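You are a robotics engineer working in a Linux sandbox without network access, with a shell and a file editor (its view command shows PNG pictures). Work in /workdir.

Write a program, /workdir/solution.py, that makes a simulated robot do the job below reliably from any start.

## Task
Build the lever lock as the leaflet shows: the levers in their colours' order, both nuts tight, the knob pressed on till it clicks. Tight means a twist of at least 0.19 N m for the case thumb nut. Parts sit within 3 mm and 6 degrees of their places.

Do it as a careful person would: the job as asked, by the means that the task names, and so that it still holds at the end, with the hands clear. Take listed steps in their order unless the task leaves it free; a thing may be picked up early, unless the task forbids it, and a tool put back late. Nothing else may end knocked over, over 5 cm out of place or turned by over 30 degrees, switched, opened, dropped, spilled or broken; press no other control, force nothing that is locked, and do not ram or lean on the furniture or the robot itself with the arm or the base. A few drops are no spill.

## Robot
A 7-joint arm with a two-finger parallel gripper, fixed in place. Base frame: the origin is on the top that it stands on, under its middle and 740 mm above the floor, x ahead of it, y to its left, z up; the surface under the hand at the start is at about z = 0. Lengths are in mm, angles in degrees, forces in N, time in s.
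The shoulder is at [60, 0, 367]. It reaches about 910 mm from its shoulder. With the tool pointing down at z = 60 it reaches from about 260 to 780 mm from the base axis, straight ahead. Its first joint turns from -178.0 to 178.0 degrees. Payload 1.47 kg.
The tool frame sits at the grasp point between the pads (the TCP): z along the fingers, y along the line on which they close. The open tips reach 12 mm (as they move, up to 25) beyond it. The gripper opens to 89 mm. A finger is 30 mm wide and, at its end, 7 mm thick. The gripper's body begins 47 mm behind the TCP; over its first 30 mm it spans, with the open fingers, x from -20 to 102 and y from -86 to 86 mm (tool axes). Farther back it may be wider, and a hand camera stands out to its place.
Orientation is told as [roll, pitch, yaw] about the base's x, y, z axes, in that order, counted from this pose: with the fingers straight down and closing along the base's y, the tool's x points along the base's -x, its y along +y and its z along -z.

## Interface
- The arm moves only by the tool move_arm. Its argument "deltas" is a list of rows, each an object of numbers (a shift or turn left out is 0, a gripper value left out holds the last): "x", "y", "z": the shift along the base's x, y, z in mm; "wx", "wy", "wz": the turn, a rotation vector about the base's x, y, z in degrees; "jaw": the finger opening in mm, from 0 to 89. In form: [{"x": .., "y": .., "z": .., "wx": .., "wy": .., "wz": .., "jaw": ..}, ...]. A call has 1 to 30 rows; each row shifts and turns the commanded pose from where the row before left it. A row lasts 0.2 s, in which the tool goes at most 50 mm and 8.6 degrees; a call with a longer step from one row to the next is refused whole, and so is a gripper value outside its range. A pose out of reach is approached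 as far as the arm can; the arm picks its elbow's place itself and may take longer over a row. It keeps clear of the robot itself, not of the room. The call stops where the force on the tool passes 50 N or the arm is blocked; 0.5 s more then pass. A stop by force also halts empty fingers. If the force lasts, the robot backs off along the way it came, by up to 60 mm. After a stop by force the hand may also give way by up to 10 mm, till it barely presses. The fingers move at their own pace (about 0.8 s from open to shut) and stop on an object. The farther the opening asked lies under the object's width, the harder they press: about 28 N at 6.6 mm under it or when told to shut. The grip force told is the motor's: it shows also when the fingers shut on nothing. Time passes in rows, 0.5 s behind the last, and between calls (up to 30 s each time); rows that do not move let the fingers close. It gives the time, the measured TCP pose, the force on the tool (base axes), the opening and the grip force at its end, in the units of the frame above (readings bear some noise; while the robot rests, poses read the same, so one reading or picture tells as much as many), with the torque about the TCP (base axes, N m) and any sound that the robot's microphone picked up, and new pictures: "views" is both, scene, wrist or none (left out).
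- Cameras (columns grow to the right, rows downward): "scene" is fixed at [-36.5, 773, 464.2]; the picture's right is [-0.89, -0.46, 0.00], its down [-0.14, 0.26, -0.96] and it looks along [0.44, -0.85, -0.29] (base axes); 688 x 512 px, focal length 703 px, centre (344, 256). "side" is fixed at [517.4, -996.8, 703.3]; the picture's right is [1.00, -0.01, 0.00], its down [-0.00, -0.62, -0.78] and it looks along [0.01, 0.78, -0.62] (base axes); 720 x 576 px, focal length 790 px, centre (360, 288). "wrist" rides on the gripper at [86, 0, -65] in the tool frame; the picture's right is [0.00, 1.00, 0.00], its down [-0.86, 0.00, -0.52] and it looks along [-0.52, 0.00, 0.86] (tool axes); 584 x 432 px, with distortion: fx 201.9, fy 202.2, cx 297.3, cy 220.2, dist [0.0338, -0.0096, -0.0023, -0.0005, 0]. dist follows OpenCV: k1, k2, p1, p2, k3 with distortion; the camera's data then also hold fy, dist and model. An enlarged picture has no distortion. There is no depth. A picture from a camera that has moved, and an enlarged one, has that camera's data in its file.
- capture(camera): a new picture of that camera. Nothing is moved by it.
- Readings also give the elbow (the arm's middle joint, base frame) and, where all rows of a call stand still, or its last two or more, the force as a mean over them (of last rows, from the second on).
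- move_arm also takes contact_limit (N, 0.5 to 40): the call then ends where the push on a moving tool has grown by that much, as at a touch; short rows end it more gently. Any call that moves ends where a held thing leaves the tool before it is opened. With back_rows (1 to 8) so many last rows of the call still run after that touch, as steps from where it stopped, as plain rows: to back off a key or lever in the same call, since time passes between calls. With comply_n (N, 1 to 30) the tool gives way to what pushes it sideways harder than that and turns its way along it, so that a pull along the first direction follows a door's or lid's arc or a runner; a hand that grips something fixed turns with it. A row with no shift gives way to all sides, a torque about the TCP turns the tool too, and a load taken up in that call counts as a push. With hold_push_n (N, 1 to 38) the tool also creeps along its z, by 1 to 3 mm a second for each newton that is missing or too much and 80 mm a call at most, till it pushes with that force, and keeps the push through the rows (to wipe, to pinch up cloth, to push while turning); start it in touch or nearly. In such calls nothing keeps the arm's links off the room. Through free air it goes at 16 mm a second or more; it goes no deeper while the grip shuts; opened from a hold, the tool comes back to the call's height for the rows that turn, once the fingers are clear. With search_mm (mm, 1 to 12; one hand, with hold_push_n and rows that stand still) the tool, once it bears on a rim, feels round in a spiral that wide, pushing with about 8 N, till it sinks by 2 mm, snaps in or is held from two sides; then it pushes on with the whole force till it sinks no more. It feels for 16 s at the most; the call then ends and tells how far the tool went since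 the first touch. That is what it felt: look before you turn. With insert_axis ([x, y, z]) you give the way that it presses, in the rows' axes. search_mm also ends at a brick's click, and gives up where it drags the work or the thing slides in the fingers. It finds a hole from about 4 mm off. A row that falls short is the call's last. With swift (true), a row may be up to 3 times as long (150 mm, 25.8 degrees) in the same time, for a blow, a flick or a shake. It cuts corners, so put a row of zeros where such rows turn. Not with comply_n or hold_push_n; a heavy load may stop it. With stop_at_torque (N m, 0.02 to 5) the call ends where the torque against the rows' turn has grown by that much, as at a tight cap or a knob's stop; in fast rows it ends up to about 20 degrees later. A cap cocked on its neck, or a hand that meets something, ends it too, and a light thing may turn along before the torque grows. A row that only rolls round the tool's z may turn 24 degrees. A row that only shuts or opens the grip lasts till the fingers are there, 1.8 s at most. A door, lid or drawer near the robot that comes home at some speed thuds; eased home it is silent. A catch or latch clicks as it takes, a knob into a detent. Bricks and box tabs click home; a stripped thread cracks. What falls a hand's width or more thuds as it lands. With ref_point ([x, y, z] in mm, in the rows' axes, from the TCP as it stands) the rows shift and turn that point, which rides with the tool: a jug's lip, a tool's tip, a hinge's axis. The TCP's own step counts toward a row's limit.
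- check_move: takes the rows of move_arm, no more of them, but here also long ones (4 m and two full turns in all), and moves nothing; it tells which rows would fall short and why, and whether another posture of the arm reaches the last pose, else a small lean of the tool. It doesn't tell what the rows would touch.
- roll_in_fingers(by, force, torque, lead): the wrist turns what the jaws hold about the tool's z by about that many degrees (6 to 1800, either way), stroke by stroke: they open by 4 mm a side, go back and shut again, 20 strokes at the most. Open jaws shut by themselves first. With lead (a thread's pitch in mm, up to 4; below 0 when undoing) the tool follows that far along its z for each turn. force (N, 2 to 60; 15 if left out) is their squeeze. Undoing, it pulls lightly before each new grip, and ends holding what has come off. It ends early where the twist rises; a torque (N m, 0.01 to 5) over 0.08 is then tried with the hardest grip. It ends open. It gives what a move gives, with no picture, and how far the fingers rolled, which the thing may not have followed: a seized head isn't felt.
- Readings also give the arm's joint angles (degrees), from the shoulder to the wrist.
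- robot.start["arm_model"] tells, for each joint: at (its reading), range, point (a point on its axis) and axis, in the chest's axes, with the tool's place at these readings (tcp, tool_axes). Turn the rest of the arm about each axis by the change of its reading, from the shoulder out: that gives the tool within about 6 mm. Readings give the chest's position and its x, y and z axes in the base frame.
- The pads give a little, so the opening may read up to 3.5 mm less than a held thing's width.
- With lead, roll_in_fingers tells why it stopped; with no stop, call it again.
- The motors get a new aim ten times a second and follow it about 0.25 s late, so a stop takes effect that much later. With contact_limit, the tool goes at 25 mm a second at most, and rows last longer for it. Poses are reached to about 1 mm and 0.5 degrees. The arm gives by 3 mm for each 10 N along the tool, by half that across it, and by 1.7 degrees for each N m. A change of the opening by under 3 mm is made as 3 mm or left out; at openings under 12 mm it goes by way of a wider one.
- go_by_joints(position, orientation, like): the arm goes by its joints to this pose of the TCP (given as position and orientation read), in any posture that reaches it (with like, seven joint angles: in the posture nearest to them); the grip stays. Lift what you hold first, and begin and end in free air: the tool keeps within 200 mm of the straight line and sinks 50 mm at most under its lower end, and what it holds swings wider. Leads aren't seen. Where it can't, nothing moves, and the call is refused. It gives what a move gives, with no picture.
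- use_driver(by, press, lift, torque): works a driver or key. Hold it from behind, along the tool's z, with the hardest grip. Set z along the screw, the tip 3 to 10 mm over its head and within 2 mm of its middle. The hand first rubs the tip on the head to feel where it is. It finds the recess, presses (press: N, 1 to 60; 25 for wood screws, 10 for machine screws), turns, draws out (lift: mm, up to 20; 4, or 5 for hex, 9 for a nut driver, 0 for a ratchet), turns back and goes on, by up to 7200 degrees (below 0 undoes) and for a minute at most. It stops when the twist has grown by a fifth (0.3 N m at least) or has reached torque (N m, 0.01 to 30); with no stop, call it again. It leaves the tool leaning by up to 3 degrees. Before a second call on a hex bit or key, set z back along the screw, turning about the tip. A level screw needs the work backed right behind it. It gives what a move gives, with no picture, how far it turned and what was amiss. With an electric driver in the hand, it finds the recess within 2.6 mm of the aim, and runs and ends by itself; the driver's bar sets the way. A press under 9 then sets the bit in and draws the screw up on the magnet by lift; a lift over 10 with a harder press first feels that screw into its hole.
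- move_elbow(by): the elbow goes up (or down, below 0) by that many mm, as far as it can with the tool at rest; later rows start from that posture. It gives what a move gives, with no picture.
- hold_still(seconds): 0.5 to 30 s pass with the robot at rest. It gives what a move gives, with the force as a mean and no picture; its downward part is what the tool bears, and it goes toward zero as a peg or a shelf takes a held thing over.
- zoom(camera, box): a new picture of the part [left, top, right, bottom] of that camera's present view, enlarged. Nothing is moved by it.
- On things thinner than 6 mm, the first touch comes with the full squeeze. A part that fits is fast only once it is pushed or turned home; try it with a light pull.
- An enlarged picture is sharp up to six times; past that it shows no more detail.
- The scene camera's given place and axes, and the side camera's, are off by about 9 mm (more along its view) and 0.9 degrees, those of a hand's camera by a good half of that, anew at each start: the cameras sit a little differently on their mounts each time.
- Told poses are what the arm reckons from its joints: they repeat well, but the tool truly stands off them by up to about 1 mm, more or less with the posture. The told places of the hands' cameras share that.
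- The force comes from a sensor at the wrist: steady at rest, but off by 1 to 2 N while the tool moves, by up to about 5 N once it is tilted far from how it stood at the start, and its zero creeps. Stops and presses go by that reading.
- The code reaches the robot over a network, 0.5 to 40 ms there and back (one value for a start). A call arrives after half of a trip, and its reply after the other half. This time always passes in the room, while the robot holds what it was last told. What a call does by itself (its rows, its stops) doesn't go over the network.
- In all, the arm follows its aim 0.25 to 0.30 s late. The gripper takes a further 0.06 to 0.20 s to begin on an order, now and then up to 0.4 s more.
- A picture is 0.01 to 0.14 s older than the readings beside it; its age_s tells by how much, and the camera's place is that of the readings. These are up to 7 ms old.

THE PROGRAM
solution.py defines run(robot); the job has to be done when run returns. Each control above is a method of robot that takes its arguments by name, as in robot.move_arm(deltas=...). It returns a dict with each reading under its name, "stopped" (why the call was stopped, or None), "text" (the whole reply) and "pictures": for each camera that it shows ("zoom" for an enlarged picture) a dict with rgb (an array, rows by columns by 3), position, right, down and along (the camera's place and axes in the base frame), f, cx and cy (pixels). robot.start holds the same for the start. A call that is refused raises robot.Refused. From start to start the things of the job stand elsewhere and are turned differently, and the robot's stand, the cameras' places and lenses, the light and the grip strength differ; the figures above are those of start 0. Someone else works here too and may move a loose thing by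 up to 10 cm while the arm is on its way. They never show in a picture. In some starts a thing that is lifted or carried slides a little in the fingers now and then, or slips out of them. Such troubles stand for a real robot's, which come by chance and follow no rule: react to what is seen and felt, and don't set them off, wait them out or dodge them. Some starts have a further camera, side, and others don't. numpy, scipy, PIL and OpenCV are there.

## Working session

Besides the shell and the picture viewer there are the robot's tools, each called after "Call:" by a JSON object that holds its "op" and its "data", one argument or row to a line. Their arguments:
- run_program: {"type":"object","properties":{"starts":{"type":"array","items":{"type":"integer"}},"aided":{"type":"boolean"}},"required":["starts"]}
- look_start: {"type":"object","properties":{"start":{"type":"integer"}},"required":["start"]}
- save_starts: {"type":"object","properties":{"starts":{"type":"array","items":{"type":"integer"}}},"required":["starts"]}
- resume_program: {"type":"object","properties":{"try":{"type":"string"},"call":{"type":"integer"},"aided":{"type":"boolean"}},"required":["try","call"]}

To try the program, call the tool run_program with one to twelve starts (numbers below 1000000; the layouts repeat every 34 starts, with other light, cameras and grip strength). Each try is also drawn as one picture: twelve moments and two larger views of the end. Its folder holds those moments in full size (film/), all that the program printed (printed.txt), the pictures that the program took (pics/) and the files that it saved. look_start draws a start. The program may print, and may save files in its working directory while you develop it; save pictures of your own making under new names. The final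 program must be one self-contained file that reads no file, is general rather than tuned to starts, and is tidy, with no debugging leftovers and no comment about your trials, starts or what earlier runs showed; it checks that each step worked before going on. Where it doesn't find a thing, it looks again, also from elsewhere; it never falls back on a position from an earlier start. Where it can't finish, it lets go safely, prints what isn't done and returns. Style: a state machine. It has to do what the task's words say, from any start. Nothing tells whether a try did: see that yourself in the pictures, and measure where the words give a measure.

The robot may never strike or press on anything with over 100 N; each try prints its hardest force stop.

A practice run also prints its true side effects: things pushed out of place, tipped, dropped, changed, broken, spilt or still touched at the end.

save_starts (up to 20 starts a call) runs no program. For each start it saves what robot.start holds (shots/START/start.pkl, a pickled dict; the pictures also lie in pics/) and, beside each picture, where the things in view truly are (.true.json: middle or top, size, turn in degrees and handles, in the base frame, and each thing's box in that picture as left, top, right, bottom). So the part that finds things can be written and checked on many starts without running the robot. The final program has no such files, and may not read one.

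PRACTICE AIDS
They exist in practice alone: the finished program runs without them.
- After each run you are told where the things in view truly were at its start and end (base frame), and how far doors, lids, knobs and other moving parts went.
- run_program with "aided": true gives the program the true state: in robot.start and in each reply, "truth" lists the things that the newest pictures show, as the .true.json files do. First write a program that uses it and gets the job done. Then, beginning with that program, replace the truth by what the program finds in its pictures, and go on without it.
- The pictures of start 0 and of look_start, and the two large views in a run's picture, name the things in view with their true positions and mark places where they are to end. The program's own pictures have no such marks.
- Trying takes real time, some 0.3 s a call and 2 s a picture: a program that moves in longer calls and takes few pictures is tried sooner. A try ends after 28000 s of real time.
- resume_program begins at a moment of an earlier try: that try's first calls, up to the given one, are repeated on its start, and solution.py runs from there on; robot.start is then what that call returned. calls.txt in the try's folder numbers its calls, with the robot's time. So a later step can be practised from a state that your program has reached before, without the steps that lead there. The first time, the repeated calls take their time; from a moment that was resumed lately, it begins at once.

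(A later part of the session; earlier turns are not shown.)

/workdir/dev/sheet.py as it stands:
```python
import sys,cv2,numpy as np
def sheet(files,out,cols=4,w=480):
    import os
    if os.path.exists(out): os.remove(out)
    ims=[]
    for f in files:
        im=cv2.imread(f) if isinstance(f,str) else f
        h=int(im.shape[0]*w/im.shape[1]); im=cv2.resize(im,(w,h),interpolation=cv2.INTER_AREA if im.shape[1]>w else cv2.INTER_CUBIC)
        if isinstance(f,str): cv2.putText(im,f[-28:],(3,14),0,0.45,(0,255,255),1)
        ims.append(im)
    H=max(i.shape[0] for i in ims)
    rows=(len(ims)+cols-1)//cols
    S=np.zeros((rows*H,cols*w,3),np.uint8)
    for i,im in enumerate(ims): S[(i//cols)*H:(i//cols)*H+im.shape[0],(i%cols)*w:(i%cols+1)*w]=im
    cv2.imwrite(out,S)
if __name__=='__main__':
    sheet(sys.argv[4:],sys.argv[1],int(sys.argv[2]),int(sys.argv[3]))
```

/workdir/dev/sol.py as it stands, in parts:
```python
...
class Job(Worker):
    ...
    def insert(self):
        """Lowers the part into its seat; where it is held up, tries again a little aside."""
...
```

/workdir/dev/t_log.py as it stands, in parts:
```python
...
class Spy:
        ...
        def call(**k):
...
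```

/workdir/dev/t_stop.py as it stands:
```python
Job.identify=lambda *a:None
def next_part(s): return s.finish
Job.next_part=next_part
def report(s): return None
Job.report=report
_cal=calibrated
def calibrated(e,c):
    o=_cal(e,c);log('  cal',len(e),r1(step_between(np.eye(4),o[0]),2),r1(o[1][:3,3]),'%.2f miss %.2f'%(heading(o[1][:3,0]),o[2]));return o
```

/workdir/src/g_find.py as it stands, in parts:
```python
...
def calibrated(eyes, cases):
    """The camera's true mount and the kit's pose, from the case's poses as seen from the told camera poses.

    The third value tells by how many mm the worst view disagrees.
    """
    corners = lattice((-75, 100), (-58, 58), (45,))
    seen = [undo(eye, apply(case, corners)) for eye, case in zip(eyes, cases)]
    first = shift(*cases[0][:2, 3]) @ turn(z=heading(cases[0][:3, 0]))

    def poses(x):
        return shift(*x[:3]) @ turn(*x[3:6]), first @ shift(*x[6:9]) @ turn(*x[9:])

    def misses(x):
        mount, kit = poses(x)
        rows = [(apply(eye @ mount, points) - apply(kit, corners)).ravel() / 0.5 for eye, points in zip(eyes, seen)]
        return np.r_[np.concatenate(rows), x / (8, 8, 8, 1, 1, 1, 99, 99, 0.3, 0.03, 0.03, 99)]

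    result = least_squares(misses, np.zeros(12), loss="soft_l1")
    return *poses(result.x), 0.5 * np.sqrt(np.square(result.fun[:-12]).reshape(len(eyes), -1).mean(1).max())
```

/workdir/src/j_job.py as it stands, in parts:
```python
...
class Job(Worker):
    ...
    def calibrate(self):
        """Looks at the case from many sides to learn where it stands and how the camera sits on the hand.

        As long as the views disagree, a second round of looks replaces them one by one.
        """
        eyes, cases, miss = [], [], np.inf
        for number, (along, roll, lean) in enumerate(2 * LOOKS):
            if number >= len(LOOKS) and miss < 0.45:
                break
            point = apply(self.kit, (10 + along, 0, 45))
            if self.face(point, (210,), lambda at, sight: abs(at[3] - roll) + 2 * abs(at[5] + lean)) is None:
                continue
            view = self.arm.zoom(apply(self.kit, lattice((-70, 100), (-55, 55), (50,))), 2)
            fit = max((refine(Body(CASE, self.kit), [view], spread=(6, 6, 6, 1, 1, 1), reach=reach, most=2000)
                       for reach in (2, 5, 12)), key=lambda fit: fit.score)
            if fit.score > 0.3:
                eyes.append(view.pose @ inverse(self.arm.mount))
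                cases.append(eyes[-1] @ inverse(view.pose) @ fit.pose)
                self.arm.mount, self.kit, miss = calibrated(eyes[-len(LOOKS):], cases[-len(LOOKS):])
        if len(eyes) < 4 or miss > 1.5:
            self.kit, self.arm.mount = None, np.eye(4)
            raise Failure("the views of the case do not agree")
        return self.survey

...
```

```bash
cd /workdir; for s in 303 118 301 88 176; do echo "$s: $(grep -c '  cal ' runs/065_start$s/log.txt) $(grep '  cal ' runs/065_start$s/log.txt | tail -1) $(grep -m1 '  case ' runs/065_start$s/log.txt)"; done; grep '  cal \|  case \|move_a.* j' runs/065_start104/log.txt | sed 's/F\[.*w8[0-9.]*//' | cut -c1-120 | head -60
```

```text
303: 13   cal 10 [-1.65 -5.12 2.23 -0.33 0.06 -0.41] [480.3 -104.6 0.1] -44.89 miss 0.42   case 0.45 seen 5942 1.1s 
118: 10   cal 10 [-0.21 -5.31 7.86 0.02 -0.2 -0.51] [480.5 -105.5 -0.1] -45.01 miss 0.29   case 0.42 seen 6573 2.5s 
301: 10   cal 10 [2.5 -4.97 -3.46 0.07 -0.57 -0.33] [480.6 -105.4 -0.1] -44.98 miss 0.36   case 0.45 seen 6882 2.3s 
88: 10   cal 10 [1.93 -0.15 -1.9 0.28 0.26 -0.09] [414.7 264.5 -0.1] -0.11 miss 0.31   case 0.49 seen 6661 1.5s 
176: 10   cal 10 [2.44 -1.5 7.95 0.39 0.15 -0.15] [444.5 -211.1 -0.1] -44.91 miss 0.31   case 0.47 seen 5967 2.1s 
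    #1 t6 move_a n28 d[223.4 -303.6 -24.5] -> [424.7 64.3 300.3]  j[15 -17 -4 139 -2 58 1] 
    #2 t9 move_a n9 d[-9.9 -126.8 -0.0] -> [414.0 -62.0 300.2]  j[-0 -38 -11 163 -13 30 10] 
    #10 t13 move_a n12 d[69.9 279.6 -127.9] -> [16.4 3.5 168.5]  j[26 15 1 126 -0 39 0] 
  cal 1 [-0.0 -1.1 1.81 -0.51 0.16 0.1] [466.2 216.0 0.0] -0.17 miss 0.02
    #13 t16 move_a n10 d[-2.1 -3.4 -3.4] -> [16.7 -2.2 168.6]  j[31 15 -4 127 2 38 43] 
  cal 2 [-0.73 2.72 3.77 -0.42 0.13 0.1] [462.3 214.9 0.0] -0.20 miss 0.13
    #16 t20 move_a n16 d[-12.1 -4.8 0.1] -> [7.9 -5.6 168.6]  j[43 13 -16 130 6 38 131] 
  cal 3 [-0.65 2.75 3.62 -0.41 0.11 0.09] [462.4 214.9 0.0] -0.22 miss 0.20
    #19 t23 move_a n10 d[35.0 16.2 -4.8] -> [43.0 10.3 163.8]  j[36 30 -10 103 5 64 86] 
  cal 4 [-0.48 2.6 3.68 -0.42 0.06 0.07] [462.4 215.0 -0.0] -0.22 miss 0.21
    #22 t26 move_a n8 d[139.1 -16.6 4.8] -> [181.9 -6.0 168.3]  j[29 40 -12 88 9 53 84] 
  cal 5 [-0.66 2.74 3.74 -0.37 0.14 -0.25] [462.4 214.9 -0.0] 0.10 miss 0.26
    #25 t32 move_a n24 d[-170.2 12.2 0.1] -> [11.6 5.7 168.4]  j[13 14 15 128 -6 37 -40] 
  cal 6 [-0.7 2.64 3.72 -0.39 0.16 -0.24] [462.4 214.9 -0.0] 0.10 miss 0.30
    #28 t36 move_a n16 d[-7.6 -4.0 0.0] -> [4.4 3.0 168.8]  j[-0 14 28 130 -11 38 -126] 
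  cal 7 [-0.61 2.58 3.6 -0.41 0.15 -0.24] [462.5 214.8 -0.0] 0.10 miss 0.35
    #31 t39 move_a n10 d[2.9 2.7 -0.0] -> [7.4 5.6 169.1]  j[6 14 22 129 -9 38 -83] 
  cal 8 [-0.62 2.44 3.6 -0.45 0.15 -0.24] [462.5 214.8 -0.0] 0.10 miss 0.34
    #34 t41 move_a n8 d[-171.3 -1.2 -0.0] -> [-164.4 4.8 168.3]  j[14 -12 31 158 11 32 -97] 
  cal 9 [-1.0 2.11 3.48 -0.54 0.25 -0.26] [462.5 214.7 -0.0] 0.18 miss 0.63
    #37 t46 move_a n19 d[209.6 14.1 -6.4] -> [45.9 18.1 162.5]  j[15 31 15 101 -8 64 5] 
  cal 10 [-1.01 2.04 3.58 -0.54 0.26 -0.25] [462.5 214.8 -0.1] 0.17 miss 0.65
    #40 t48 move_a n7 d[-79.5 -41.2 24.4] -> [-34.0 -22.7 187.1]  j[10 3 18 139 -2 38 1] 
  cal 10 [-0.99 2.24 3.53 -0.5 0.25 -0.26] [462.5 214.7 -0.1] 0.18 miss 0.65
    #43 t51 move_a n10 d[49.7 21.0 -18.1] -> [15.7 -1.5 168.9]  j[15 14 12 128 -5 38 48] 
  cal 10 [-0.98 2.26 3.53 -0.5 0.25 -0.27] [462.5 214.7 -0.1] 0.18 miss 0.65
    #46 t56 move_a n16 d[-7.6 -4.0 -0.0] -> [8.6 -5.2 169.0]  j[26 13 0 130 -0 38 135] 
  cal 10 [-0.96 2.27 3.54 -0.49 0.26 -0.25] [462.6 214.7 -0.0] 0.17 miss 0.66
    #49 t59 move_a n10 d[34.7 15.9 -4.8] -> [42.8 10.6 164.5]  j[21 29 6 104 -4 63 92] 
  cal 10 [-0.96 2.25 3.57 -0.49 0.26 -0.25] [462.6 214.7 -0.0] 0.18 miss 0.65
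    #52 t61 move_a n8 d[139.2 -15.6 4.5] -> [182.0 -5.6 169.0]  j[17 39 3 88 -2 53 90] 
  cal 10 [-0.92 2.24 3.58 -0.5 0.25 -0.24] [462.6 214.7 -0.0] 0.16 miss 0.67
    #55 t67 move_a n24 d[-170.3 10.9 0.0] -> [11.4 6.3 168.6]  j[-6 17 34 128 -15 39 -33] 
  cal 10 [-0.91 2.17 3.57 -0.51 0.24 -0.23] [462.6 214.7 -0.1] 0.16 miss 0.64
    #58 t71 move_a n16 d[-7.4 -4.2 0.0] -> [4.4 2.1 169.0]  j[-21 20 49 129 -23 40 -118] 
  cal 10 [-0.92 2.17 3.58 -0.51 0.24 -0.24] [462.6 214.7 -0.1] 0.16 miss 0.64
    #61 t74 move_a n10 d[2.9 3.5 -0.0] -> [7.2 5.9 168.9]  j[-12 18 41 129 -18 39 -76] 
  cal 10 [-0.93 2.2 3.58 -0.5 0.24 -0.24] [462.6 214.7 -0.1] 0.17 miss 0.65
    #64 t77 move_a n8 d[-171.2 -1.5 0.0] -> [-163.6 4.8 168.3]  j[-5 -15 51 157 21 34 -104] 
  cal 10 [-1.07 2.19 3.58 -0.51 0.3 -0.31] [462.6 214.6 -0.1] 0.25 miss 0.82
    #67 t82 move_a n19 d[209.3 14.3 -6.4] -> [45.3 18.3 162.2]  j[1 35 32 101 -18 66 12] 
  cal 10 [-1.03 2.19 3.57 -0.51 0.29 -0.32] [462.6 214.6 -0.0] 0.26 miss 0.83
    #70 t85 move_a n10 d[-245.7 -29.6 97.8] -> [-200.3 -9.7 260.1]  j[10 -39 35 157 25 59 -21] 
    #76 t88 move_a n10 d[12.5 -191.3 -0.1] -> [-188.9 -201.1 259.9]  j[-14 -56 18 168 16 66 -14] 
    #82 t90 move_a n8 d[160.0 -8.0 -0.0] -> [-28.2 -210.1 260.1]  j[-24 -14 24 142 8 51 -6] 
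    #88 t93 move_a n10 d[2.5 206.3 0.0] -> [-25.6 -3.5 260.8]  j[-9 -3 38 131 2 51 -2] 
    #94 t96 move_a n8 d[158.8 13.4 -0.6] -> [133.7 8.9 259.2]  j[-6 29 34 95 -18 62 11] 
    #100 t98 move_a n10 d[-1.4 -209.6 0.4] -> [130.9 -200.8 260.2]  j[-22 18 26 108 -9 56 6] 
    #106 t101 move_a n8 d[160.0 10.5 -0.1] -> [290.8 -191.3 260.3]  j[-7 56 22 46 -18 80 6] 
    #112 t103 move_a n7 d[-17.7 93.0 -21.7] -> [273.5 -97.4 238.2]  j[-9 38 24 88 -22 41 14] 
    #118 t106 move_a n7 d[-8.1 106.6 -17.7] -> [265.6 8.6 220.8]  j[9 60 24 45 -21 77 8] 
  case 0.38 seen 6305 1.7s 
```

```bash
cd /workdir; dev/E <<'E'
sub('src/g_find.py','The third value tells by how many mm the worst view disagrees.','The third value tells by how many mm each view disagrees.','.mean(1).max())','.mean(1))')
sub('src/j_job.py','eyes, cases, miss = [], [], np.inf','eyes, cases, misses = [], [], [np.inf]','and miss < 0.45:','and max(misses) < 0.45:',
'self.arm.mount, self.kit, miss = calibrated','self.arm.mount, self.kit, misses = calibrated','or miss > 1.5:','or np.median(misses) > 1:')
E
sed -i 's/heading(o\[1\]\[:3,0\]),o\[2\])/heading(o[1][:3,0]),max(o[2]))/' dev/t_stop.py
sed -n '/def calibrate(/,/return self.survey/p' src/j_job.py; tail -22 src/g_find.py; awk 'length>120' src/*.py; python3 dev/build.py; python3 -m pyflakes solution.py; md5sum solution.py; cp solution.py /tmp/final_066.py; cp -r src /tmp/src_066
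```

```text
    def calibrate(self):
        """Looks at the case from many sides to learn where it stands and how the camera sits on the hand.

        As long as the views disagree, a second round of looks replaces them one by one.
        """
        eyes, cases, misses = [], [], [np.inf]
        for number, (along, roll, lean) in enumerate(2 * LOOKS):
            if number >= len(LOOKS) and max(misses) < 0.45:
                break
            point = apply(self.kit, (10 + along, 0, 45))
            if self.face(point, (210,), lambda at, sight: abs(at[3] - roll) + 2 * abs(at[5] + lean)) is None:
                continue
            view = self.arm.zoom(apply(self.kit, lattice((-70, 100), (-55, 55), (50,))), 2)
            fit = max((refine(Body(CASE, self.kit), [view], spread=(6, 6, 6, 1, 1, 1), reach=reach, most=2000)
                       for reach in (2, 5, 12)), key=lambda fit: fit.score)
            if fit.score > 0.3:
                eyes.append(view.pose @ inverse(self.arm.mount))
                cases.append(eyes[-1] @ inverse(view.pose) @ fit.pose)
                self.arm.mount, self.kit, misses = calibrated(eyes[-len(LOOKS):], cases[-len(LOOKS):])
        if len(eyes) < 4 or np.median(misses) > 1:
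            self.kit, self.arm.mount = None, np.eye(4)
            raise Failure("the views of the case do not agree")
        return self.survey
    return new.pose if new.score > max(old.score + 0.06, 0.18) and new.seen > 600 else None


def calibrated(eyes, cases):
    """The camera's true mount and the kit's pose, from the case's poses as seen from the told camera poses.

    The third value tells by how many mm each view disagrees.
    """
    corners = lattice((-75, 100), (-58, 58), (45,))
    seen = [undo(eye, apply(case, corners)) for eye, case in zip(eyes, cases)]
    first = shift(*cases[0][:2, 3]) @ turn(z=heading(cases[0][:3, 0]))

    def poses(x):
        return shift(*x[:3]) @ turn(*x[3:6]), first @ shift(*x[6:9]) @ turn(*x[9:])

    def misses(x):
        mount, kit = poses(x)
        rows = [(apply(eye @ mount, points) - apply(kit, corners)).ravel() / 0.5 for eye, points in zip(eyes, seen)]
        return np.r_[np.concatenate(rows), x / (8, 8, 8, 1, 1, 1, 99, 99, 0.3, 0.03, 0.03, 99)]

    result = least_squares(misses, np.zeros(12), loss="soft_l1")
    return *poses(result.x), 0.5 * np.sqrt(np.square(result.fun[:-12]).reshape(len(eyes), -1).mean(1))
2490 lines
d7e09abbb65a6e7a1c137acf0853cfe8  solution.py
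python3.13: No module named pyflakes
```

Call:
{"op": "run_program", "data": {
  "starts": [308,309,310,311,312,313,314,315]
}}

```text
start 308: the program ran to its end; ended at 1172 s after 818 calls; force stops 0; side effects: none; picture: runs/066_start308/film.png
truly, at the start (base frame, mm): dead bolt middle [312.0, 135.0, 31.0], turned 68.0 degrees; red lock lever middle [213.0, 268.0, 21.0], turned 0.0 degrees; yellow lock lever middle [213.0, 152.0, 21.0], turned 0.0 degrees; green lock lever middle [213.0, 326.0, 21.0], turned 0.0 degrees; blue lock lever middle [213.0, 94.0, 21.0], turned 0.0 degrees; white lock lever middle [213.0, 210.0, 21.0], turned 0.0 degrees; key curtain middle [630.0, 145.0, 23.0], turned 0.0 degrees; latch follower middle [768.0, 79.0, 25.0], turned -164.0 degrees; latch bolt middle [328.0, 334.0, 20.0], turned 177.0 degrees; bolt keep middle [677.0, 48.0, 24.0], turned 68.0 degrees; clear lock cover middle [702.0, 285.0, 27.0], turned 0.0 degrees; knob spindle middle [510.0, 95.0, 41.0], turned 0.0 degrees; bit key middle [575.0, 95.0, 53.0], turned 0.0 degrees; case thumb nut middle [414.0, 12.0, 7.0], turned 81.0 degrees; case thumb nut middle [503.0, -36.0, 7.0], turned 9.0 degrees; door knob middle [750.0, 160.0, 33.0], turned 0.0 degrees
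truly, at the end (base frame, mm): dead bolt middle [493.0, 191.0, 46.0], turned 0.0 degrees; red lock lever middle [469.0, 190.0, 38.0], turned 0.0 degrees; yellow lock lever middle [470.0, 190.0, 41.0], turned 0.0 degrees; green lock lever middle [469.0, 190.0, 44.0], turned 0.0 degrees; blue lock lever middle [469.0, 190.0, 47.0], turned 0.0 degrees; white lock lever middle [469.0, 191.0, 50.0], turned 1.0 degrees; key curtain middle [478.0, 218.0, 45.0], turned 0.0 degrees; latch follower middle [423.0, 239.0, 47.0], turned 1.0 degrees; latch bolt middle [498.0, 248.0, 42.0], turned 0.0 degrees; bolt keep middle [556.0, 214.0, 45.0], turned 0.0 degrees; clear lock cover middle [465.0, 215.0, 68.0], turned 0.0 degrees; knob spindle middle [422.0, 247.0, 63.0], turned 0.0 degrees; bit key middle [479.0, 219.0, 75.0], turned 0.0 degrees; case thumb nut middle [407.0, 184.0, 72.0], turned 67.0 degrees; case thumb nut middle [517.0, 219.0, 72.0], turned -176.0 degrees; door knob middle [422.0, 248.0, 90.0], turned 30.0 degrees
Trouble: the second nut slipped
The lock is built.

start 309: the program ran to its end; ended at 1079 s after 769 calls; force stops 0; side effects: none; picture: runs/066_start309/film.png
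truly, at the start (base frame, mm): dead bolt middle [281.0, -164.0, 31.0], turned 45.0 degrees; red lock lever middle [305.0, 3.0, 21.0], turned -45.0 degrees; yellow lock lever middle [223.0, -79.0, 21.0], turned -45.0 degrees; green lock lever middle [346.0, 45.0, 21.0], turned -45.0 degrees; blue lock lever middle [182.0, -120.0, 21.0], turned -45.0 degrees; white lock lever middle [264.0, -38.0, 21.0], turned -45.0 degrees; key curtain middle [595.0, -514.0, 23.0], turned -111.0 degrees; latch follower middle [548.0, -421.0, 25.0], turned -45.0 degrees; latch bolt middle [389.0, -57.0, 20.0], turned 45.0 degrees; bolt keep middle [449.0, -457.0, 25.0], turned -35.0 degrees; clear lock cover middle [663.0, -330.0, 27.0], turned -45.0 degrees; knob spindle middle [392.0, -329.0, 41.0], turned -45.0 degrees; bit key middle [438.0, -375.0, 53.0], turned -45.0 degrees; case thumb nut middle [258.0, -256.0, 11.0], turned -45.0 degrees; case thumb nut middle [293.0, -364.0, 7.0], turned -123.0 degrees; door knob middle [608.0, -453.0, 33.0], turned -45.0 degrees
truly, at the end (base frame, mm): dead bolt middle [448.0, -249.0, 46.0], turned -45.0 degrees; red lock lever middle [431.0, -232.0, 38.0], turned -45.0 degrees; yellow lock lever middle [431.0, -232.0, 41.0], turned -45.0 degrees; green lock lever middle [431.0, -232.0, 44.0], turned -45.0 degrees; blue lock lever middle [431.0, -232.0, 47.0], turned -45.0 degrees; white lock lever middle [431.0, -232.0, 50.0], turned -45.0 degrees; key curtain middle [457.0, -218.0, 45.0], turned -45.0 degrees; latch follower middle [433.0, -164.0, 47.0], turned -44.0 degrees; latch bolt middle [492.0, -211.0, 42.0], turned -45.0 degrees; bolt keep middle [510.0, -276.0, 45.0], turned -45.0 degrees; clear lock cover middle [444.0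, -212.0, 68.0], turned -45.0 degrees; knob spindle middle [438.0, -158.0, 63.0], turned -44.0 degrees; bit key middle [457.0, -218.0, 75.0], turned -45.0 degrees; case thumb nut middle [382.0, -192.0, 72.0], turned 44.0 degrees; case thumb nut middle [485.0, -245.0, 72.0], turned 37.0 degrees; door knob middle [438.0, -158.0, 90.0], turned -41.0 degrees
The lock is built.

start 310: the program ran to its end; ended at 1029 s after 737 calls; force stops 0; side effects: none; picture: runs/066_start310/film.png
truly, at the start (base frame, mm): dead bolt middle [387.0, -129.0, 31.0], turned 45.0 degrees; red lock lever middle [411.0, 39.0, 21.0], turned -45.0 degrees; yellow lock lever middle [329.0, -43.0, 21.0], turned -45.0 degrees; green lock lever middle [452.0, 80.0, 21.0], turned -45.0 degrees; blue lock lever middle [288.0, -84.0, 21.0], turned -45.0 degrees; white lock lever middle [370.0, -2.0, 21.0], turned -45.0 degrees; key curtain middle [619.0, -343.0, 23.0], turned -45.0 degrees; latch follower middle [681.0, -486.0, 25.0], turned -124.0 degrees; latch bolt middle [605.0, -66.0, 20.0], turned -21.0 degrees; bolt keep middle [567.0, -466.0, 22.0], turned 90.0 degrees; clear lock cover middle [769.0, -295.0, 27.0], turned -45.0 degrees; knob spindle middle [499.0, -293.0, 41.0], turned -45.0 degrees; bit key middle [544.0, -339.0, 53.0], turned -45.0 degrees; case thumb nut middle [385.0, -305.0, 7.0], turned -136.0 degrees; case thumb nut middle [397.0, -255.0, 9.0], turned -69.0 degrees; door knob middle [714.0, -417.0, 33.0], turned -45.0 degrees
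truly, at the end (base frame, mm): dead bolt middle [554.0, -213.0, 46.0], turned -45.0 degrees; red lock lever middle [538.0, -196.0, 38.0], turned -45.0 degrees; yellow lock lever middle [538.0, -196.0, 41.0], turned -46.0 degrees; green lock lever middle [538.0, -197.0, 44.0], turned -45.0 degrees; blue lock lever middle [537.0, -196.0, 47.0], turned -46.0 degrees; white lock lever middle [538.0, -196.0, 50.0], turned -45.0 degrees; key curtain middle [564.0, -183.0, 45.0], turned -45.0 degrees; latch follower middle [539.0, -128.0, 47.0], turned -46.0 degrees; latch bolt middle [598.0, -175.0, 42.0], turned -45.0 degrees; bolt keep middle [616.0, -241.0, 45.0], turned -45.0 degrees; clear lock cover middle [552.0, -176.0, 68.0], turned -45.0 degrees; knob spindle middle [545.0, -123.0, 62.0], turned -46.0 degrees; bit key middle [564.0, -183.0, 75.0], turned -45.0 degrees; case thumb nut middle [591.0, -209.0, 72.0], turned 23.0 degrees; case thumb nut middle [489.0, -156.0, 72.0], turned 176.0 degrees; door knob middle [545.0, -123.0, 90.0], turned 19.0 degrees
The lock is built.

start 311: the program ran to its end; ended at 1086 s after 821 calls; force stops 0; side effects: none; picture: runs/066_start311/film.png
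truly, at the start (base frame, mm): dead bolt middle [352.0, -164.0, 31.0], turned 45.0 degrees; red lock lever middle [376.0, 3.0, 21.0], turned -45.0 degrees; yellow lock lever middle [293.0, -79.0, 21.0], turned -45.0 degrees; green lock lever middle [417.0, 45.0, 21.0], turned -45.0 degrees; blue lock lever middle [252.0, -120.0, 21.0], turned -45.0 degrees; white lock lever middle [335.0, -38.0, 21.0], turned -45.0 degrees; key curtain middle [583.0, -378.0, 23.0], turned -45.0 degrees; latch follower middle [582.0, -553.0, 14.0], turned 35.0 degrees; latch bolt middle [460.0, -57.0, 20.0], turned 45.0 degrees; bolt keep middle [464.0, -468.0, 16.0], turned -14.0 degrees; clear lock cover middle [733.0, -330.0, 27.0], turned -45.0 degrees; knob spindle middle [463.0, -329.0, 41.0], turned -45.0 degrees; bit key middle [509.0, -375.0, 53.0], turned -45.0 degrees; case thumb nut middle [310.0, -329.0, 7.0], turned -77.0 degrees; case thumb nut middle [427.0, -355.0, 9.0], turned -29.0 degrees; door knob middle [718.0, -466.0, 33.0], turned 123.0 degrees
truly, at the end (base frame, mm): dead bolt middle [519.0, -249.0, 46.0], turned -45.0 degrees; red lock lever middle [502.0, -232.0, 38.0], turned -45.0 degrees; yellow lock lever middle [502.0, -232.0, 41.0], turned -45.0 degrees; green lock lever middle [502.0, -232.0, 44.0], turned -45.0 degrees; blue lock lever middle [502.0, -233.0, 47.0], turned -46.0 degrees; white lock lever middle [503.0, -232.0, 50.0], turned -45.0 degrees; key curtain middle [529.0, -219.0, 45.0], turned -45.0 degrees; latch follower middle [505.0, -164.0, 47.0], turned -45.0 degrees; latch bolt middle [563.0, -211.0, 42.0], turned -45.0 degrees; bolt keep middle [581.0, -277.0, 45.0], turned -45.0 degrees; clear lock cover middle [516.0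, -211.0, 68.0], turned -45.0 degrees; knob spindle middle [511.0, -158.0, 62.0], turned -45.0 degrees; bit key middle [529.0, -219.0, 75.0], turned -45.0 degrees; case thumb nut middle [556.0, -245.0, 72.0], turned 96.0 degrees; case thumb nut middle [453.0, -192.0, 72.0], turned -139.0 degrees; door knob middle [511.0, -158.0, 90.0], turned 97.0 degrees
Trouble: the fingers did not close on the first nut
The lock is built.

start 312: the program ran to its end; ended at 1901 s after 1673 calls; force stops 0; side effects: none; picture: runs/066_start312/film.png
truly, at the start (base frame, mm): dead bolt middle [250.0, -135.0, 24.0], turned 43.0 degrees; red lock lever middle [305.0, 3.0, 21.0], turned -45.0 degrees; yellow lock lever middle [223.0, -79.0, 21.0], turned -45.0 degrees; green lock lever middle [346.0, 45.0, 21.0], turned -45.0 degrees; blue lock lever middle [182.0, -120.0, 21.0], turned -45.0 degrees; white lock lever middle [264.0, -38.0, 21.0], turned -45.0 degrees; key curtain middle [513.0, -378.0, 23.0], turned -45.0 degrees; latch follower middle [659.0, -512.0, 8.0], turned 85.0 degrees; latch bolt middle [389.0, -57.0, 20.0], turned 45.0 degrees; bolt keep middle [471.0, -537.0, 22.0], turned -24.0 degrees; clear lock cover middle [663.0, -330.0, 27.0], turned -45.0 degrees; knob spindle middle [392.0, -329.0, 41.0], turned -45.0 degrees; bit key middle [438.0, -375.0, 53.0], turned -45.0 degrees; case thumb nut middle [328.0, -365.0, 7.0], turned 73.0 degrees; case thumb nut middle [248.0, -311.0, 7.0], turned 140.0 degrees; door knob middle [608.0, -453.0, 33.0], turned -45.0 degrees
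truly, at the end (base frame, mm): dead bolt middle [447.0, -248.0, 46.0], turned -45.0 degrees; red lock lever middle [431.0, -231.0, 38.0], turned -45.0 degrees; yellow lock lever middle [431.0, -231.0, 41.0], turned -45.0 degrees; green lock lever middle [431.0, -231.0, 44.0], turned -45.0 degrees; blue lock lever middle [431.0, -231.0, 47.0], turned -45.0 degrees; white lock lever middle [432.0, -231.0, 50.0], turned -45.0 degrees; key curtain middle [458.0, -218.0, 45.0], turned -45.0 degrees; latch follower middle [433.0, -163.0, 47.0], turned -46.0 degrees; latch bolt middle [492.0, -211.0, 42.0], turned -45.0 degrees; bolt keep middle [510.0, -276.0, 45.0], turned -45.0 degrees; clear lock cover middle [445.0, -210.0, 68.0], turned -45.0 degrees; knob spindle middle [438.0, -157.0, 63.0], turned -46.0 degrees; bit key middle [426.0, -293.0, 35.0], turned 1.0 degrees; case thumb nut middle [485.0, -244.0, 72.0], turned -60.0 degrees; case thumb nut middle [382.0, -191.0, 72.0], turned 55.0 degrees; door knob middle [438.0, -157.0, 90.0], turned -24.0 degrees
Trouble: the yellow lever has slid too far in the fingers
Trouble: the blue lever slipped
Trouble: the latch bolt slipped
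Trouble: the second nut slipped
Trouble: the key slipped
Trouble: no grip was found for the key
Trouble: no grip was found for the key
Trouble: no grip was found for the key
Trouble: no grip was found for the key
Trouble: no grip was found for the key
Trouble: no grip was found for the key
Trouble: no grip was found for the key
Trouble: no grip was found for the key
Trouble: no grip was found for the key
Trouble: no grip was found for the key
Trouble: no grip was found for the key
Not done: key

start 313: the program ran to its end; ended at 1087 s after 774 calls; force stops 0; side effects: none; picture: runs/066_start313/film.png
truly, at the start (base frame, mm): dead bolt middle [423.0, -93.0, 31.0], turned 45.0 degrees; red lock lever middle [446.0, 74.0, 21.0], turned -45.0 degrees; yellow lock lever middle [364.0, -8.0, 21.0], turned -45.0 degrees; green lock lever middle [487.0, 115.0, 21.0], turned -45.0 degrees; blue lock lever middle [323.0, -49.0, 21.0], turned -45.0 degrees; white lock lever middle [405.0, 33.0, 21.0], turned -45.0 degrees; key curtain middle [673.0, -324.0, 23.0], turned -45.0 degrees; latch follower middle [717.0, -456.0, 25.0], turned 138.0 degrees; latch bolt middle [520.0, 12.0, 20.0], turned -168.0 degrees; bolt keep middle [646.0, -380.0, 27.0], turned 45.0 degrees; clear lock cover middle [804.0, -260.0, 27.0], turned -45.0 degrees; knob spindle middle [534.0, -258.0, 41.0], turned -45.0 degrees; bit key middle [580.0, -304.0, 53.0], turned -45.0 degrees; case thumb nut middle [526.0, -336.0, 7.0], turned -96.0 degrees; case thumb nut middle [398.0, -240.0, 7.0], turned -154.0 degrees; door knob middle [739.0, -353.0, 33.0], turned 53.0 degrees
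truly, at the end (base frame, mm): dead bolt middle [589.0, -178.0, 46.0], turned -45.0 degrees; red lock lever middle [573.0, -162.0, 38.0], turned -45.0 degrees; yellow lock lever middle [573.0, -162.0, 41.0], turned -46.0 degrees; green lock lever middle [573.0, -162.0, 44.0], turned -45.0 degrees; blue lock lever middle [573.0, -162.0, 47.0], turned -45.0 degrees; white lock lever middle [573.0, -162.0, 50.0], turned -45.0 degrees; key curtain middle [600.0, -148.0, 45.0], turned -45.0 degrees; latch follower middle [575.0, -94.0, 47.0], turned -46.0 degrees; latch bolt middle [634.0, -141.0, 42.0], turned -45.0 degrees; bolt keep middle [651.0, -207.0, 45.0], turned -45.0 degrees; clear lock cover middle [587.0, -141.0, 68.0], turned -45.0 degrees; knob spindle middle [581.0, -88.0, 62.0], turned -46.0 degrees; bit key middle [600.0, -148.0, 75.0], turned -45.0 degrees; case thumb nut middle [524.0, -122.0, 72.0], turned 158.0 degrees; case thumb nut middle [627.0, -175.0, 72.0], turned 11.0 degrees; door knob middle [581.0, -88.0, 90.0], turned 30.0 degrees
The lock is built.

start 314: the program ran to its end; ended at 1196 s after 855 calls; force stops 0; side effects: none; picture: runs/066_start314/film.png
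truly, at the start (base frame, mm): dead bolt middle [330.0, -132.0, 31.0], turned 56.0 degrees; red lock lever middle [340.0, 39.0, 21.0], turned -45.0 degrees; yellow lock lever middle [258.0, -43.0, 21.0], turned -45.0 degrees; green lock lever middle [381.0, 80.0, 21.0], turned -45.0 degrees; blue lock lever middle [217.0, -84.0, 21.0], turned -45.0 degrees; white lock lever middle [299.0, -2.0, 21.0], turned -45.0 degrees; key curtain middle [527.0, -513.0, 12.0], turned 7.0 degrees; latch follower middle [583.0, -385.0, 25.0], turned -45.0 degrees; latch bolt middle [613.0, -119.0, 20.0], turned 147.0 degrees; bolt keep middle [421.0, -402.0, 15.0], turned -133.0 degrees; clear lock cover middle [698.0, -295.0, 27.0], turned -45.0 degrees; knob spindle middle [428.0, -293.0, 41.0], turned -45.0 degrees; bit key middle [474.0, -339.0, 53.0], turned -45.0 degrees; case thumb nut middle [322.0, -331.0, 7.0], turned -84.0 degrees; case thumb nut middle [354.0, -257.0, 18.0], turned 119.0 degrees; door knob middle [677.0, -430.0, 33.0], turned -83.0 degrees
truly, at the end (base frame, mm): dead bolt middle [483.0, -212.0, 46.0], turned -45.0 degrees; red lock lever middle [466.0, -197.0, 38.0], turned -46.0 degrees; yellow lock lever middle [466.0, -197.0, 41.0], turned -45.0 degrees; green lock lever middle [466.0, -196.0, 44.0], turned -45.0 degrees; blue lock lever middle [466.0, -197.0, 47.0], turned -45.0 degrees; white lock lever middle [467.0, -197.0, 50.0], turned -45.0 degrees; key curtain middle [493.0, -183.0, 45.0], turned -46.0 degrees; latch follower middle [468.0, -127.0, 47.0], turned -45.0 degrees; latch bolt middle [527.0, -176.0, 42.0], turned -45.0 degrees; bolt keep middle [544.0, -241.0, 45.0], turned -45.0 degrees; clear lock cover middle [480.0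, -176.0, 68.0], turned -45.0 degrees; knob spindle middle [474.0, -121.0, 62.0], turned -45.0 degrees; bit key middle [493.0, -182.0, 75.0], turned -45.0 degrees; case thumb nut middle [520.0, -209.0, 72.0], turned 80.0 degrees; case thumb nut middle [417.0, -156.0, 72.0], turned -105.0 degrees; door knob middle [474.0, -121.0, 90.0], turned -109.0 degrees
Trouble: the cover slipped
Trouble: the fingers did not close on the first nut
The lock is built.

start 315: the program ran to its end; ended at 1023 s after 728 calls; force stops 0; side effects: none; picture: runs/066_start315/film.png
truly, at the start (base frame, mm): dead bolt middle [281.0, -164.0, 31.0], turned 45.0 degrees; red lock lever middle [305.0, 3.0, 21.0], turned -45.0 degrees; yellow lock lever middle [223.0, -79.0, 21.0], turned -45.0 degrees; green lock lever middle [346.0, 45.0, 21.0], turned -45.0 degrees; blue lock lever middle [182.0, -120.0, 21.0], turned -45.0 degrees; white lock lever middle [264.0, -38.0, 21.0], turned -45.0 degrees; key curtain middle [513.0, -378.0, 23.0], turned -45.0 degrees; latch follower middle [571.0, -428.0, 25.0], turned 138.0 degrees; latch bolt middle [442.0, -18.0, 20.0], turned -46.0 degrees; bolt keep middle [507.0, -521.0, 24.0], turned -85.0 degrees; clear lock cover middle [663.0, -330.0, 27.0], turned -45.0 degrees; knob spindle middle [392.0, -329.0, 41.0], turned -45.0 degrees; bit key middle [438.0, -375.0, 53.0], turned -45.0 degrees; case thumb nut middle [330.0, -305.0, 18.0], turned -66.0 degrees; case thumb nut middle [207.0, -324.0, 7.0], turned -93.0 degrees; door knob middle [633.0, -465.0, 33.0], turned -27.0 degrees
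truly, at the end (base frame, mm): dead bolt middle [448.0, -247.0, 46.0], turned -45.0 degrees; red lock lever middle [432.0, -231.0, 38.0], turned -45.0 degrees; yellow lock lever middle [432.0, -232.0, 41.0], turned -45.0 degrees; green lock lever middle [431.0, -231.0, 44.0], turned -45.0 degrees; blue lock lever middle [432.0, -231.0, 47.0], turned -45.0 degrees; white lock lever middle [432.0, -231.0, 50.0], turned -45.0 degrees; key curtain middle [458.0, -218.0, 45.0], turned -45.0 degrees; latch follower middle [433.0, -162.0, 47.0], turned -44.0 degrees; latch bolt middle [493.0, -211.0, 42.0], turned -45.0 degrees; bolt keep middle [510.0, -276.0, 45.0], turned -45.0 degrees; clear lock cover middle [445.0, -210.0, 68.0], turned -45.0 degrees; knob spindle middle [438.0, -156.0, 62.0], turned -44.0 degrees; bit key middle [458.0, -218.0, 75.0], turned -45.0 degrees; case thumb nut middle [383.0, -191.0, 72.0], turned 90.0 degrees; case thumb nut middle [485.0, -244.0, 72.0], turned 89.0 degrees; door knob middle [438.0, -156.0, 90.0], turned -61.0 degrees
The lock is built.
```

```bash
cd /workdir; python3 - <<'E'
import glob,re,json,sys
sys.path.insert(0,'dev')
from sheet import sheet
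d='runs/066_start312'
p=sorted(glob.glob(d+'/pics/*_zoom.png'),key=lambda f:int(f.split('/')[-1].split('_')[0]))
L=[l.split() for l in open(d+'/calls.txt')]
L=[(int(l[0]),float(l[1]),l[3]) for l in L if l[0].isdigit()]
s=''.join({'move_arm':'m','zoom':'z','check_move':'c','move_elbow':'E','go_by_joints':'J'}[l[2]] for l in L)
for i in range(800,len(s),100): print('%4d t%4d'%(L[i][0],L[i][1]),s[i:i+100])
sheet(p[-6:],'dev/s.png',3,560)
E
```

```text
 801 t1116 mzzmmmmmmmmmmmmmmmmmmmmmmmmmmmmmmmmmmmmmmmmmmmmmmmmmmmmmmmmmmmmmmmmmmmmmmmmmmmmmmmmmmmmmmmzcmzcmzEcm
 901 t1270 zmmmmzcmzzmzzmmmmmzcmzcmzcmzmmmmzcmzzmzzmmmmmmmzcmmmmmmmzcmzcmzcmzmmmmzcmmcmzzzzcmzzzzcmzzzzcmzcmzmc
1001 t1439 mzzzzcmzzzzcmzzzzcmzzzzcmzzzzcmzzzzcmzzzzcmzzzzcmzzzzcmzcmzmcmzzzzcmzzzzcmzzzzcmzzzzcmzzzzcmzzzzcmzz
1101 t1501 zzcmzzzzcmzzzzcmzcmzmcmzzzzcmzzzzcmzzzzcmzzzzcmzzzzcmzzzzcmzzzzcmzzzzcmzzzzcmzcmzmcmzzzzcmzzzzEcmzzz
1201 t1571 zcmzzzzcmzzzzcmzzzzEcmzzzzcmzzzzcmzzzzEcmzcmzmcmzzzzEcmzzzzcmzzzzmJcmzzzzcmzzzzcmzzzzcmzzzzcmzzzzcmz
1301 t1646 zzzcmzcmzmcmzzzzcmzzzzcmzzzzcmzzzzcmzzzzcmzzzzcmzzzzcmzzzzcmzzzzcmzcmzmcmzzzzcmzzzzcmzzzzcmzzzzcmzzz
1401 t1714 zcmzzzzcmzzzzcmzzzzcmzzzzcmzcmzmcmzzzzcmzzzzcmzzzzcmzzzzcmzzzzcmzzzzcmzzzzcmzzzzcmzzzzcmzcmzmcmzzzzc
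1501 t1790 mzzzzEcmzzzzcmzzzzcmzzzzcmzzzzcmzzzzEcmzzzzcmzzzzcmzcmzmcmzzzzcmzzzzcmzzzzcmzzzzcmzzzzcmzzzzcmzzzzEc
1601 t1853 mzzzzcmzzzzcmzcmzmcmzzzzcmzzzzcmzzzzcmzzzzcmzzzzcmzzzzcmzzzzcmzzzzcmzzzzm
```

View /workdir/dev/s.png

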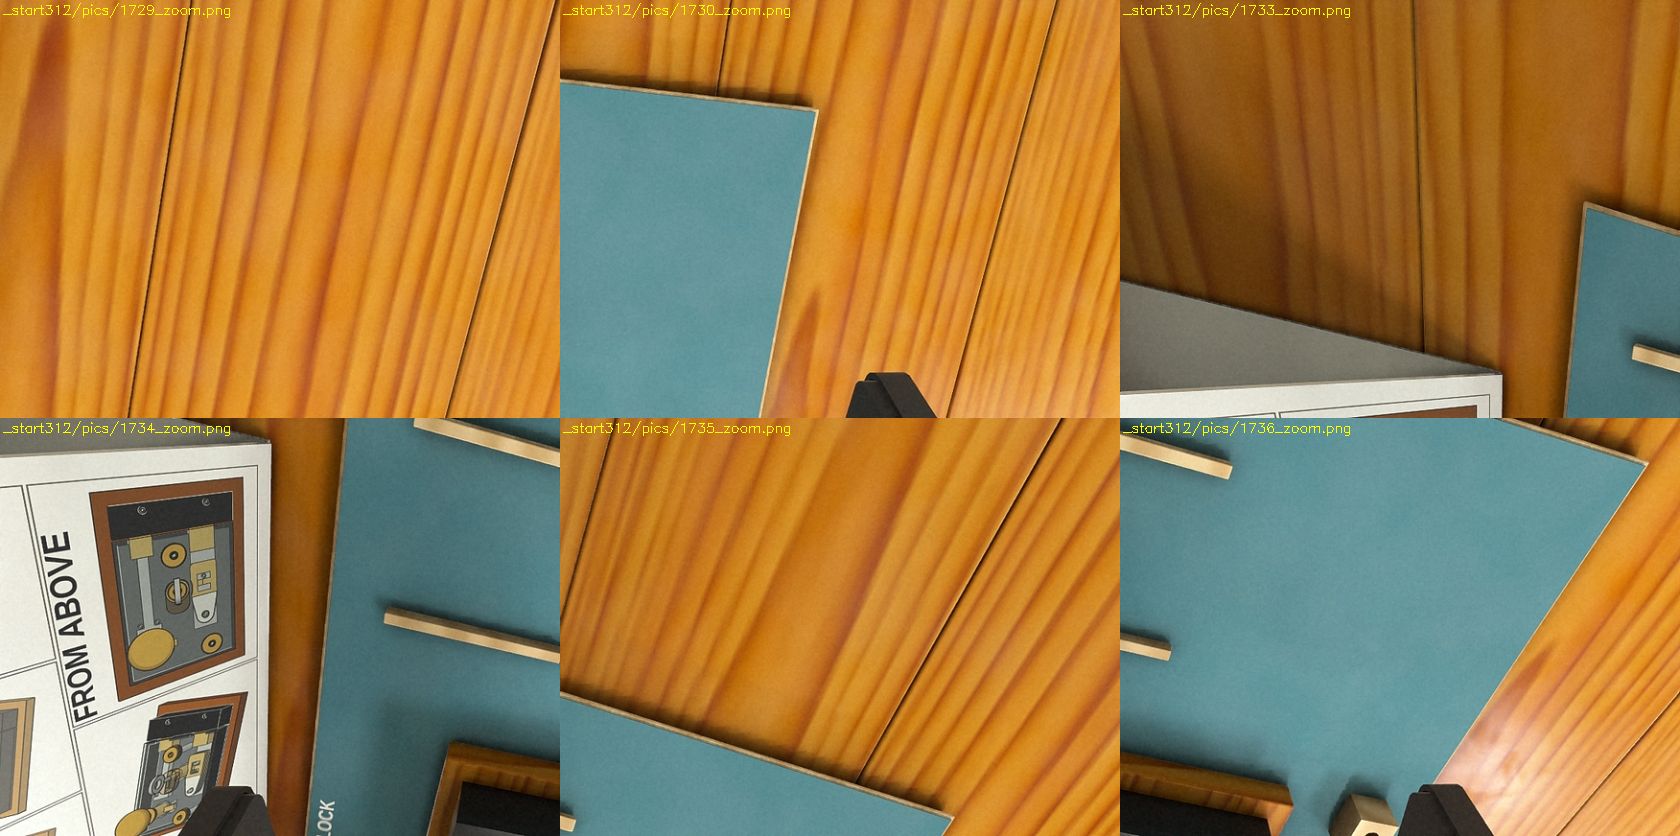

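```bash
cd /workdir; cat > dev/zc.py <<'E'
# zc.py RUN call...  contact sheet of the zooms taken by these calls
import glob,sys
from sheet import sheet
d=glob.glob('/workdir/runs/%s*'%sys.argv[1])[0]
p=sorted(glob.glob(d+'/pics/*_zoom.png'),key=lambda f:int(f.split('/')[-1].split('_')[0]))
calls=[int(l.split()[0]) for l in open(d+'/calls.txt') if 'zoom' in l]
Z=dict(zip(calls,p));f=[Z[int(c)] for c in sys.argv[2:]]
sheet(f,'/workdir/dev/s.png',min(len(f),3 if len(f)<10 else 4),560 if len(f)<10 else 430)
E
sed -n '966,1002p' runs/066_start312/calls.txt | awk '{printf "%s%s ",$1,substr($4,1,1)}'; cd dev; python3 zc.py 066_start312 967 972 995 998 1056 1059
```

```text
966z 967m 968m 969m 970m 971z 972c 973m 974m 975c 976m 977z 978z 979z 980z 981c 982m 983z 984z 985z 986z 987c 988m 989z 990z 991z 992z 993c 994m 995z 996c 997m 998z 999m 1000c 1001m 1002z Traceback (most recent call last):
  File "/workdir/dev/zc.py", line 7, in <module>
    Z=dict(zip(calls,p));f=[Z[int(c)] for c in sys.argv[2:]]
                            ~^^^^^^^^
KeyError: 967
```

View /workdir/dev/s.png

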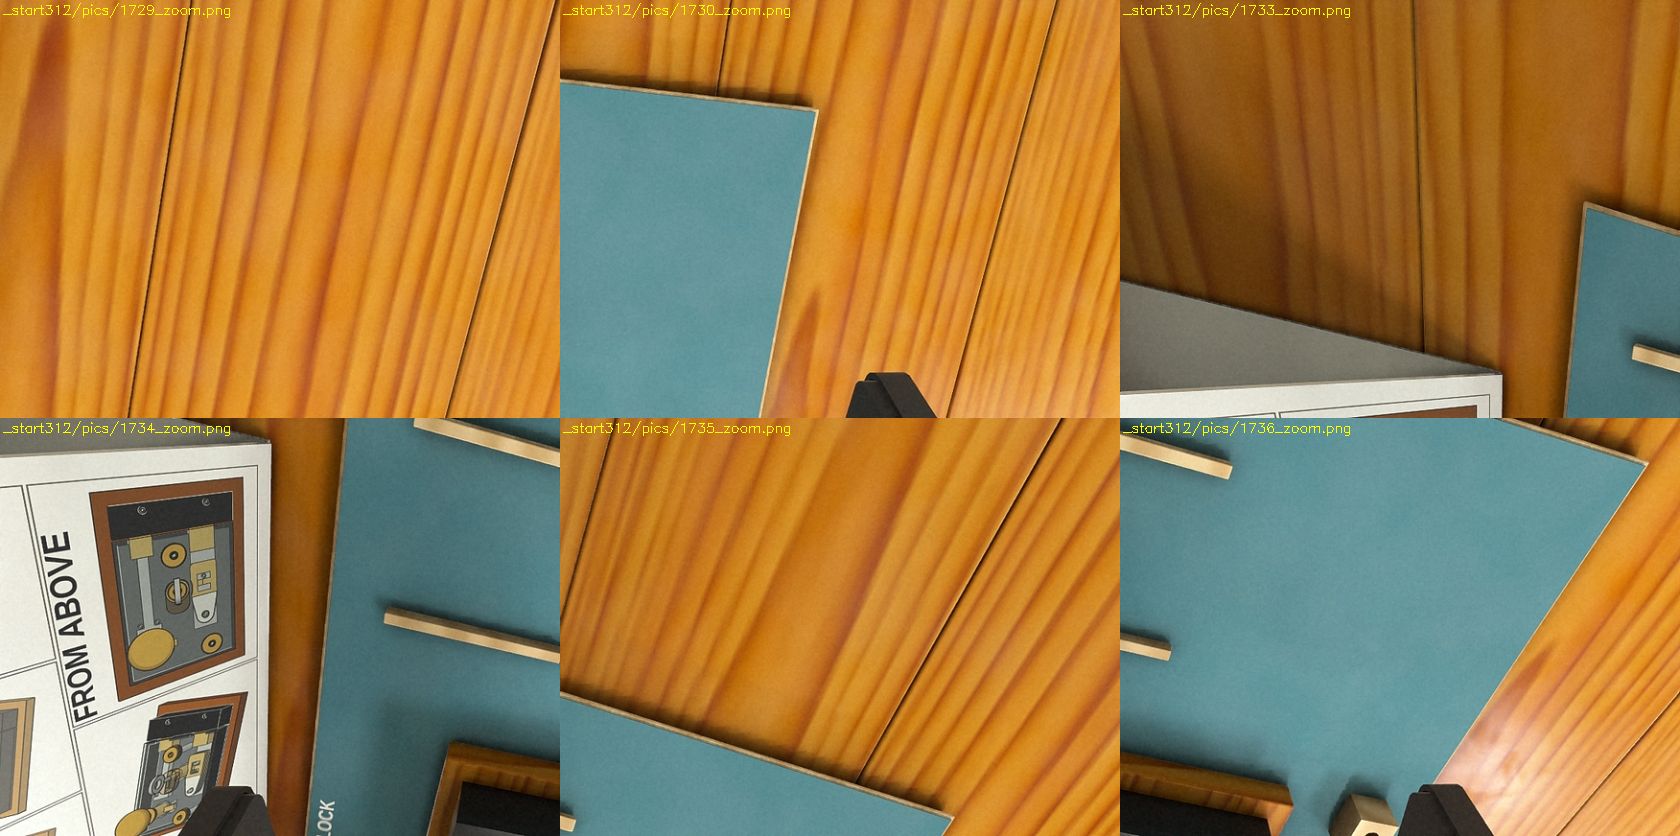

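```bash
cd /workdir/dev; python3 zc.py 066_start312 966 971 995 998 1056 1059
```

```text
(no output)
```

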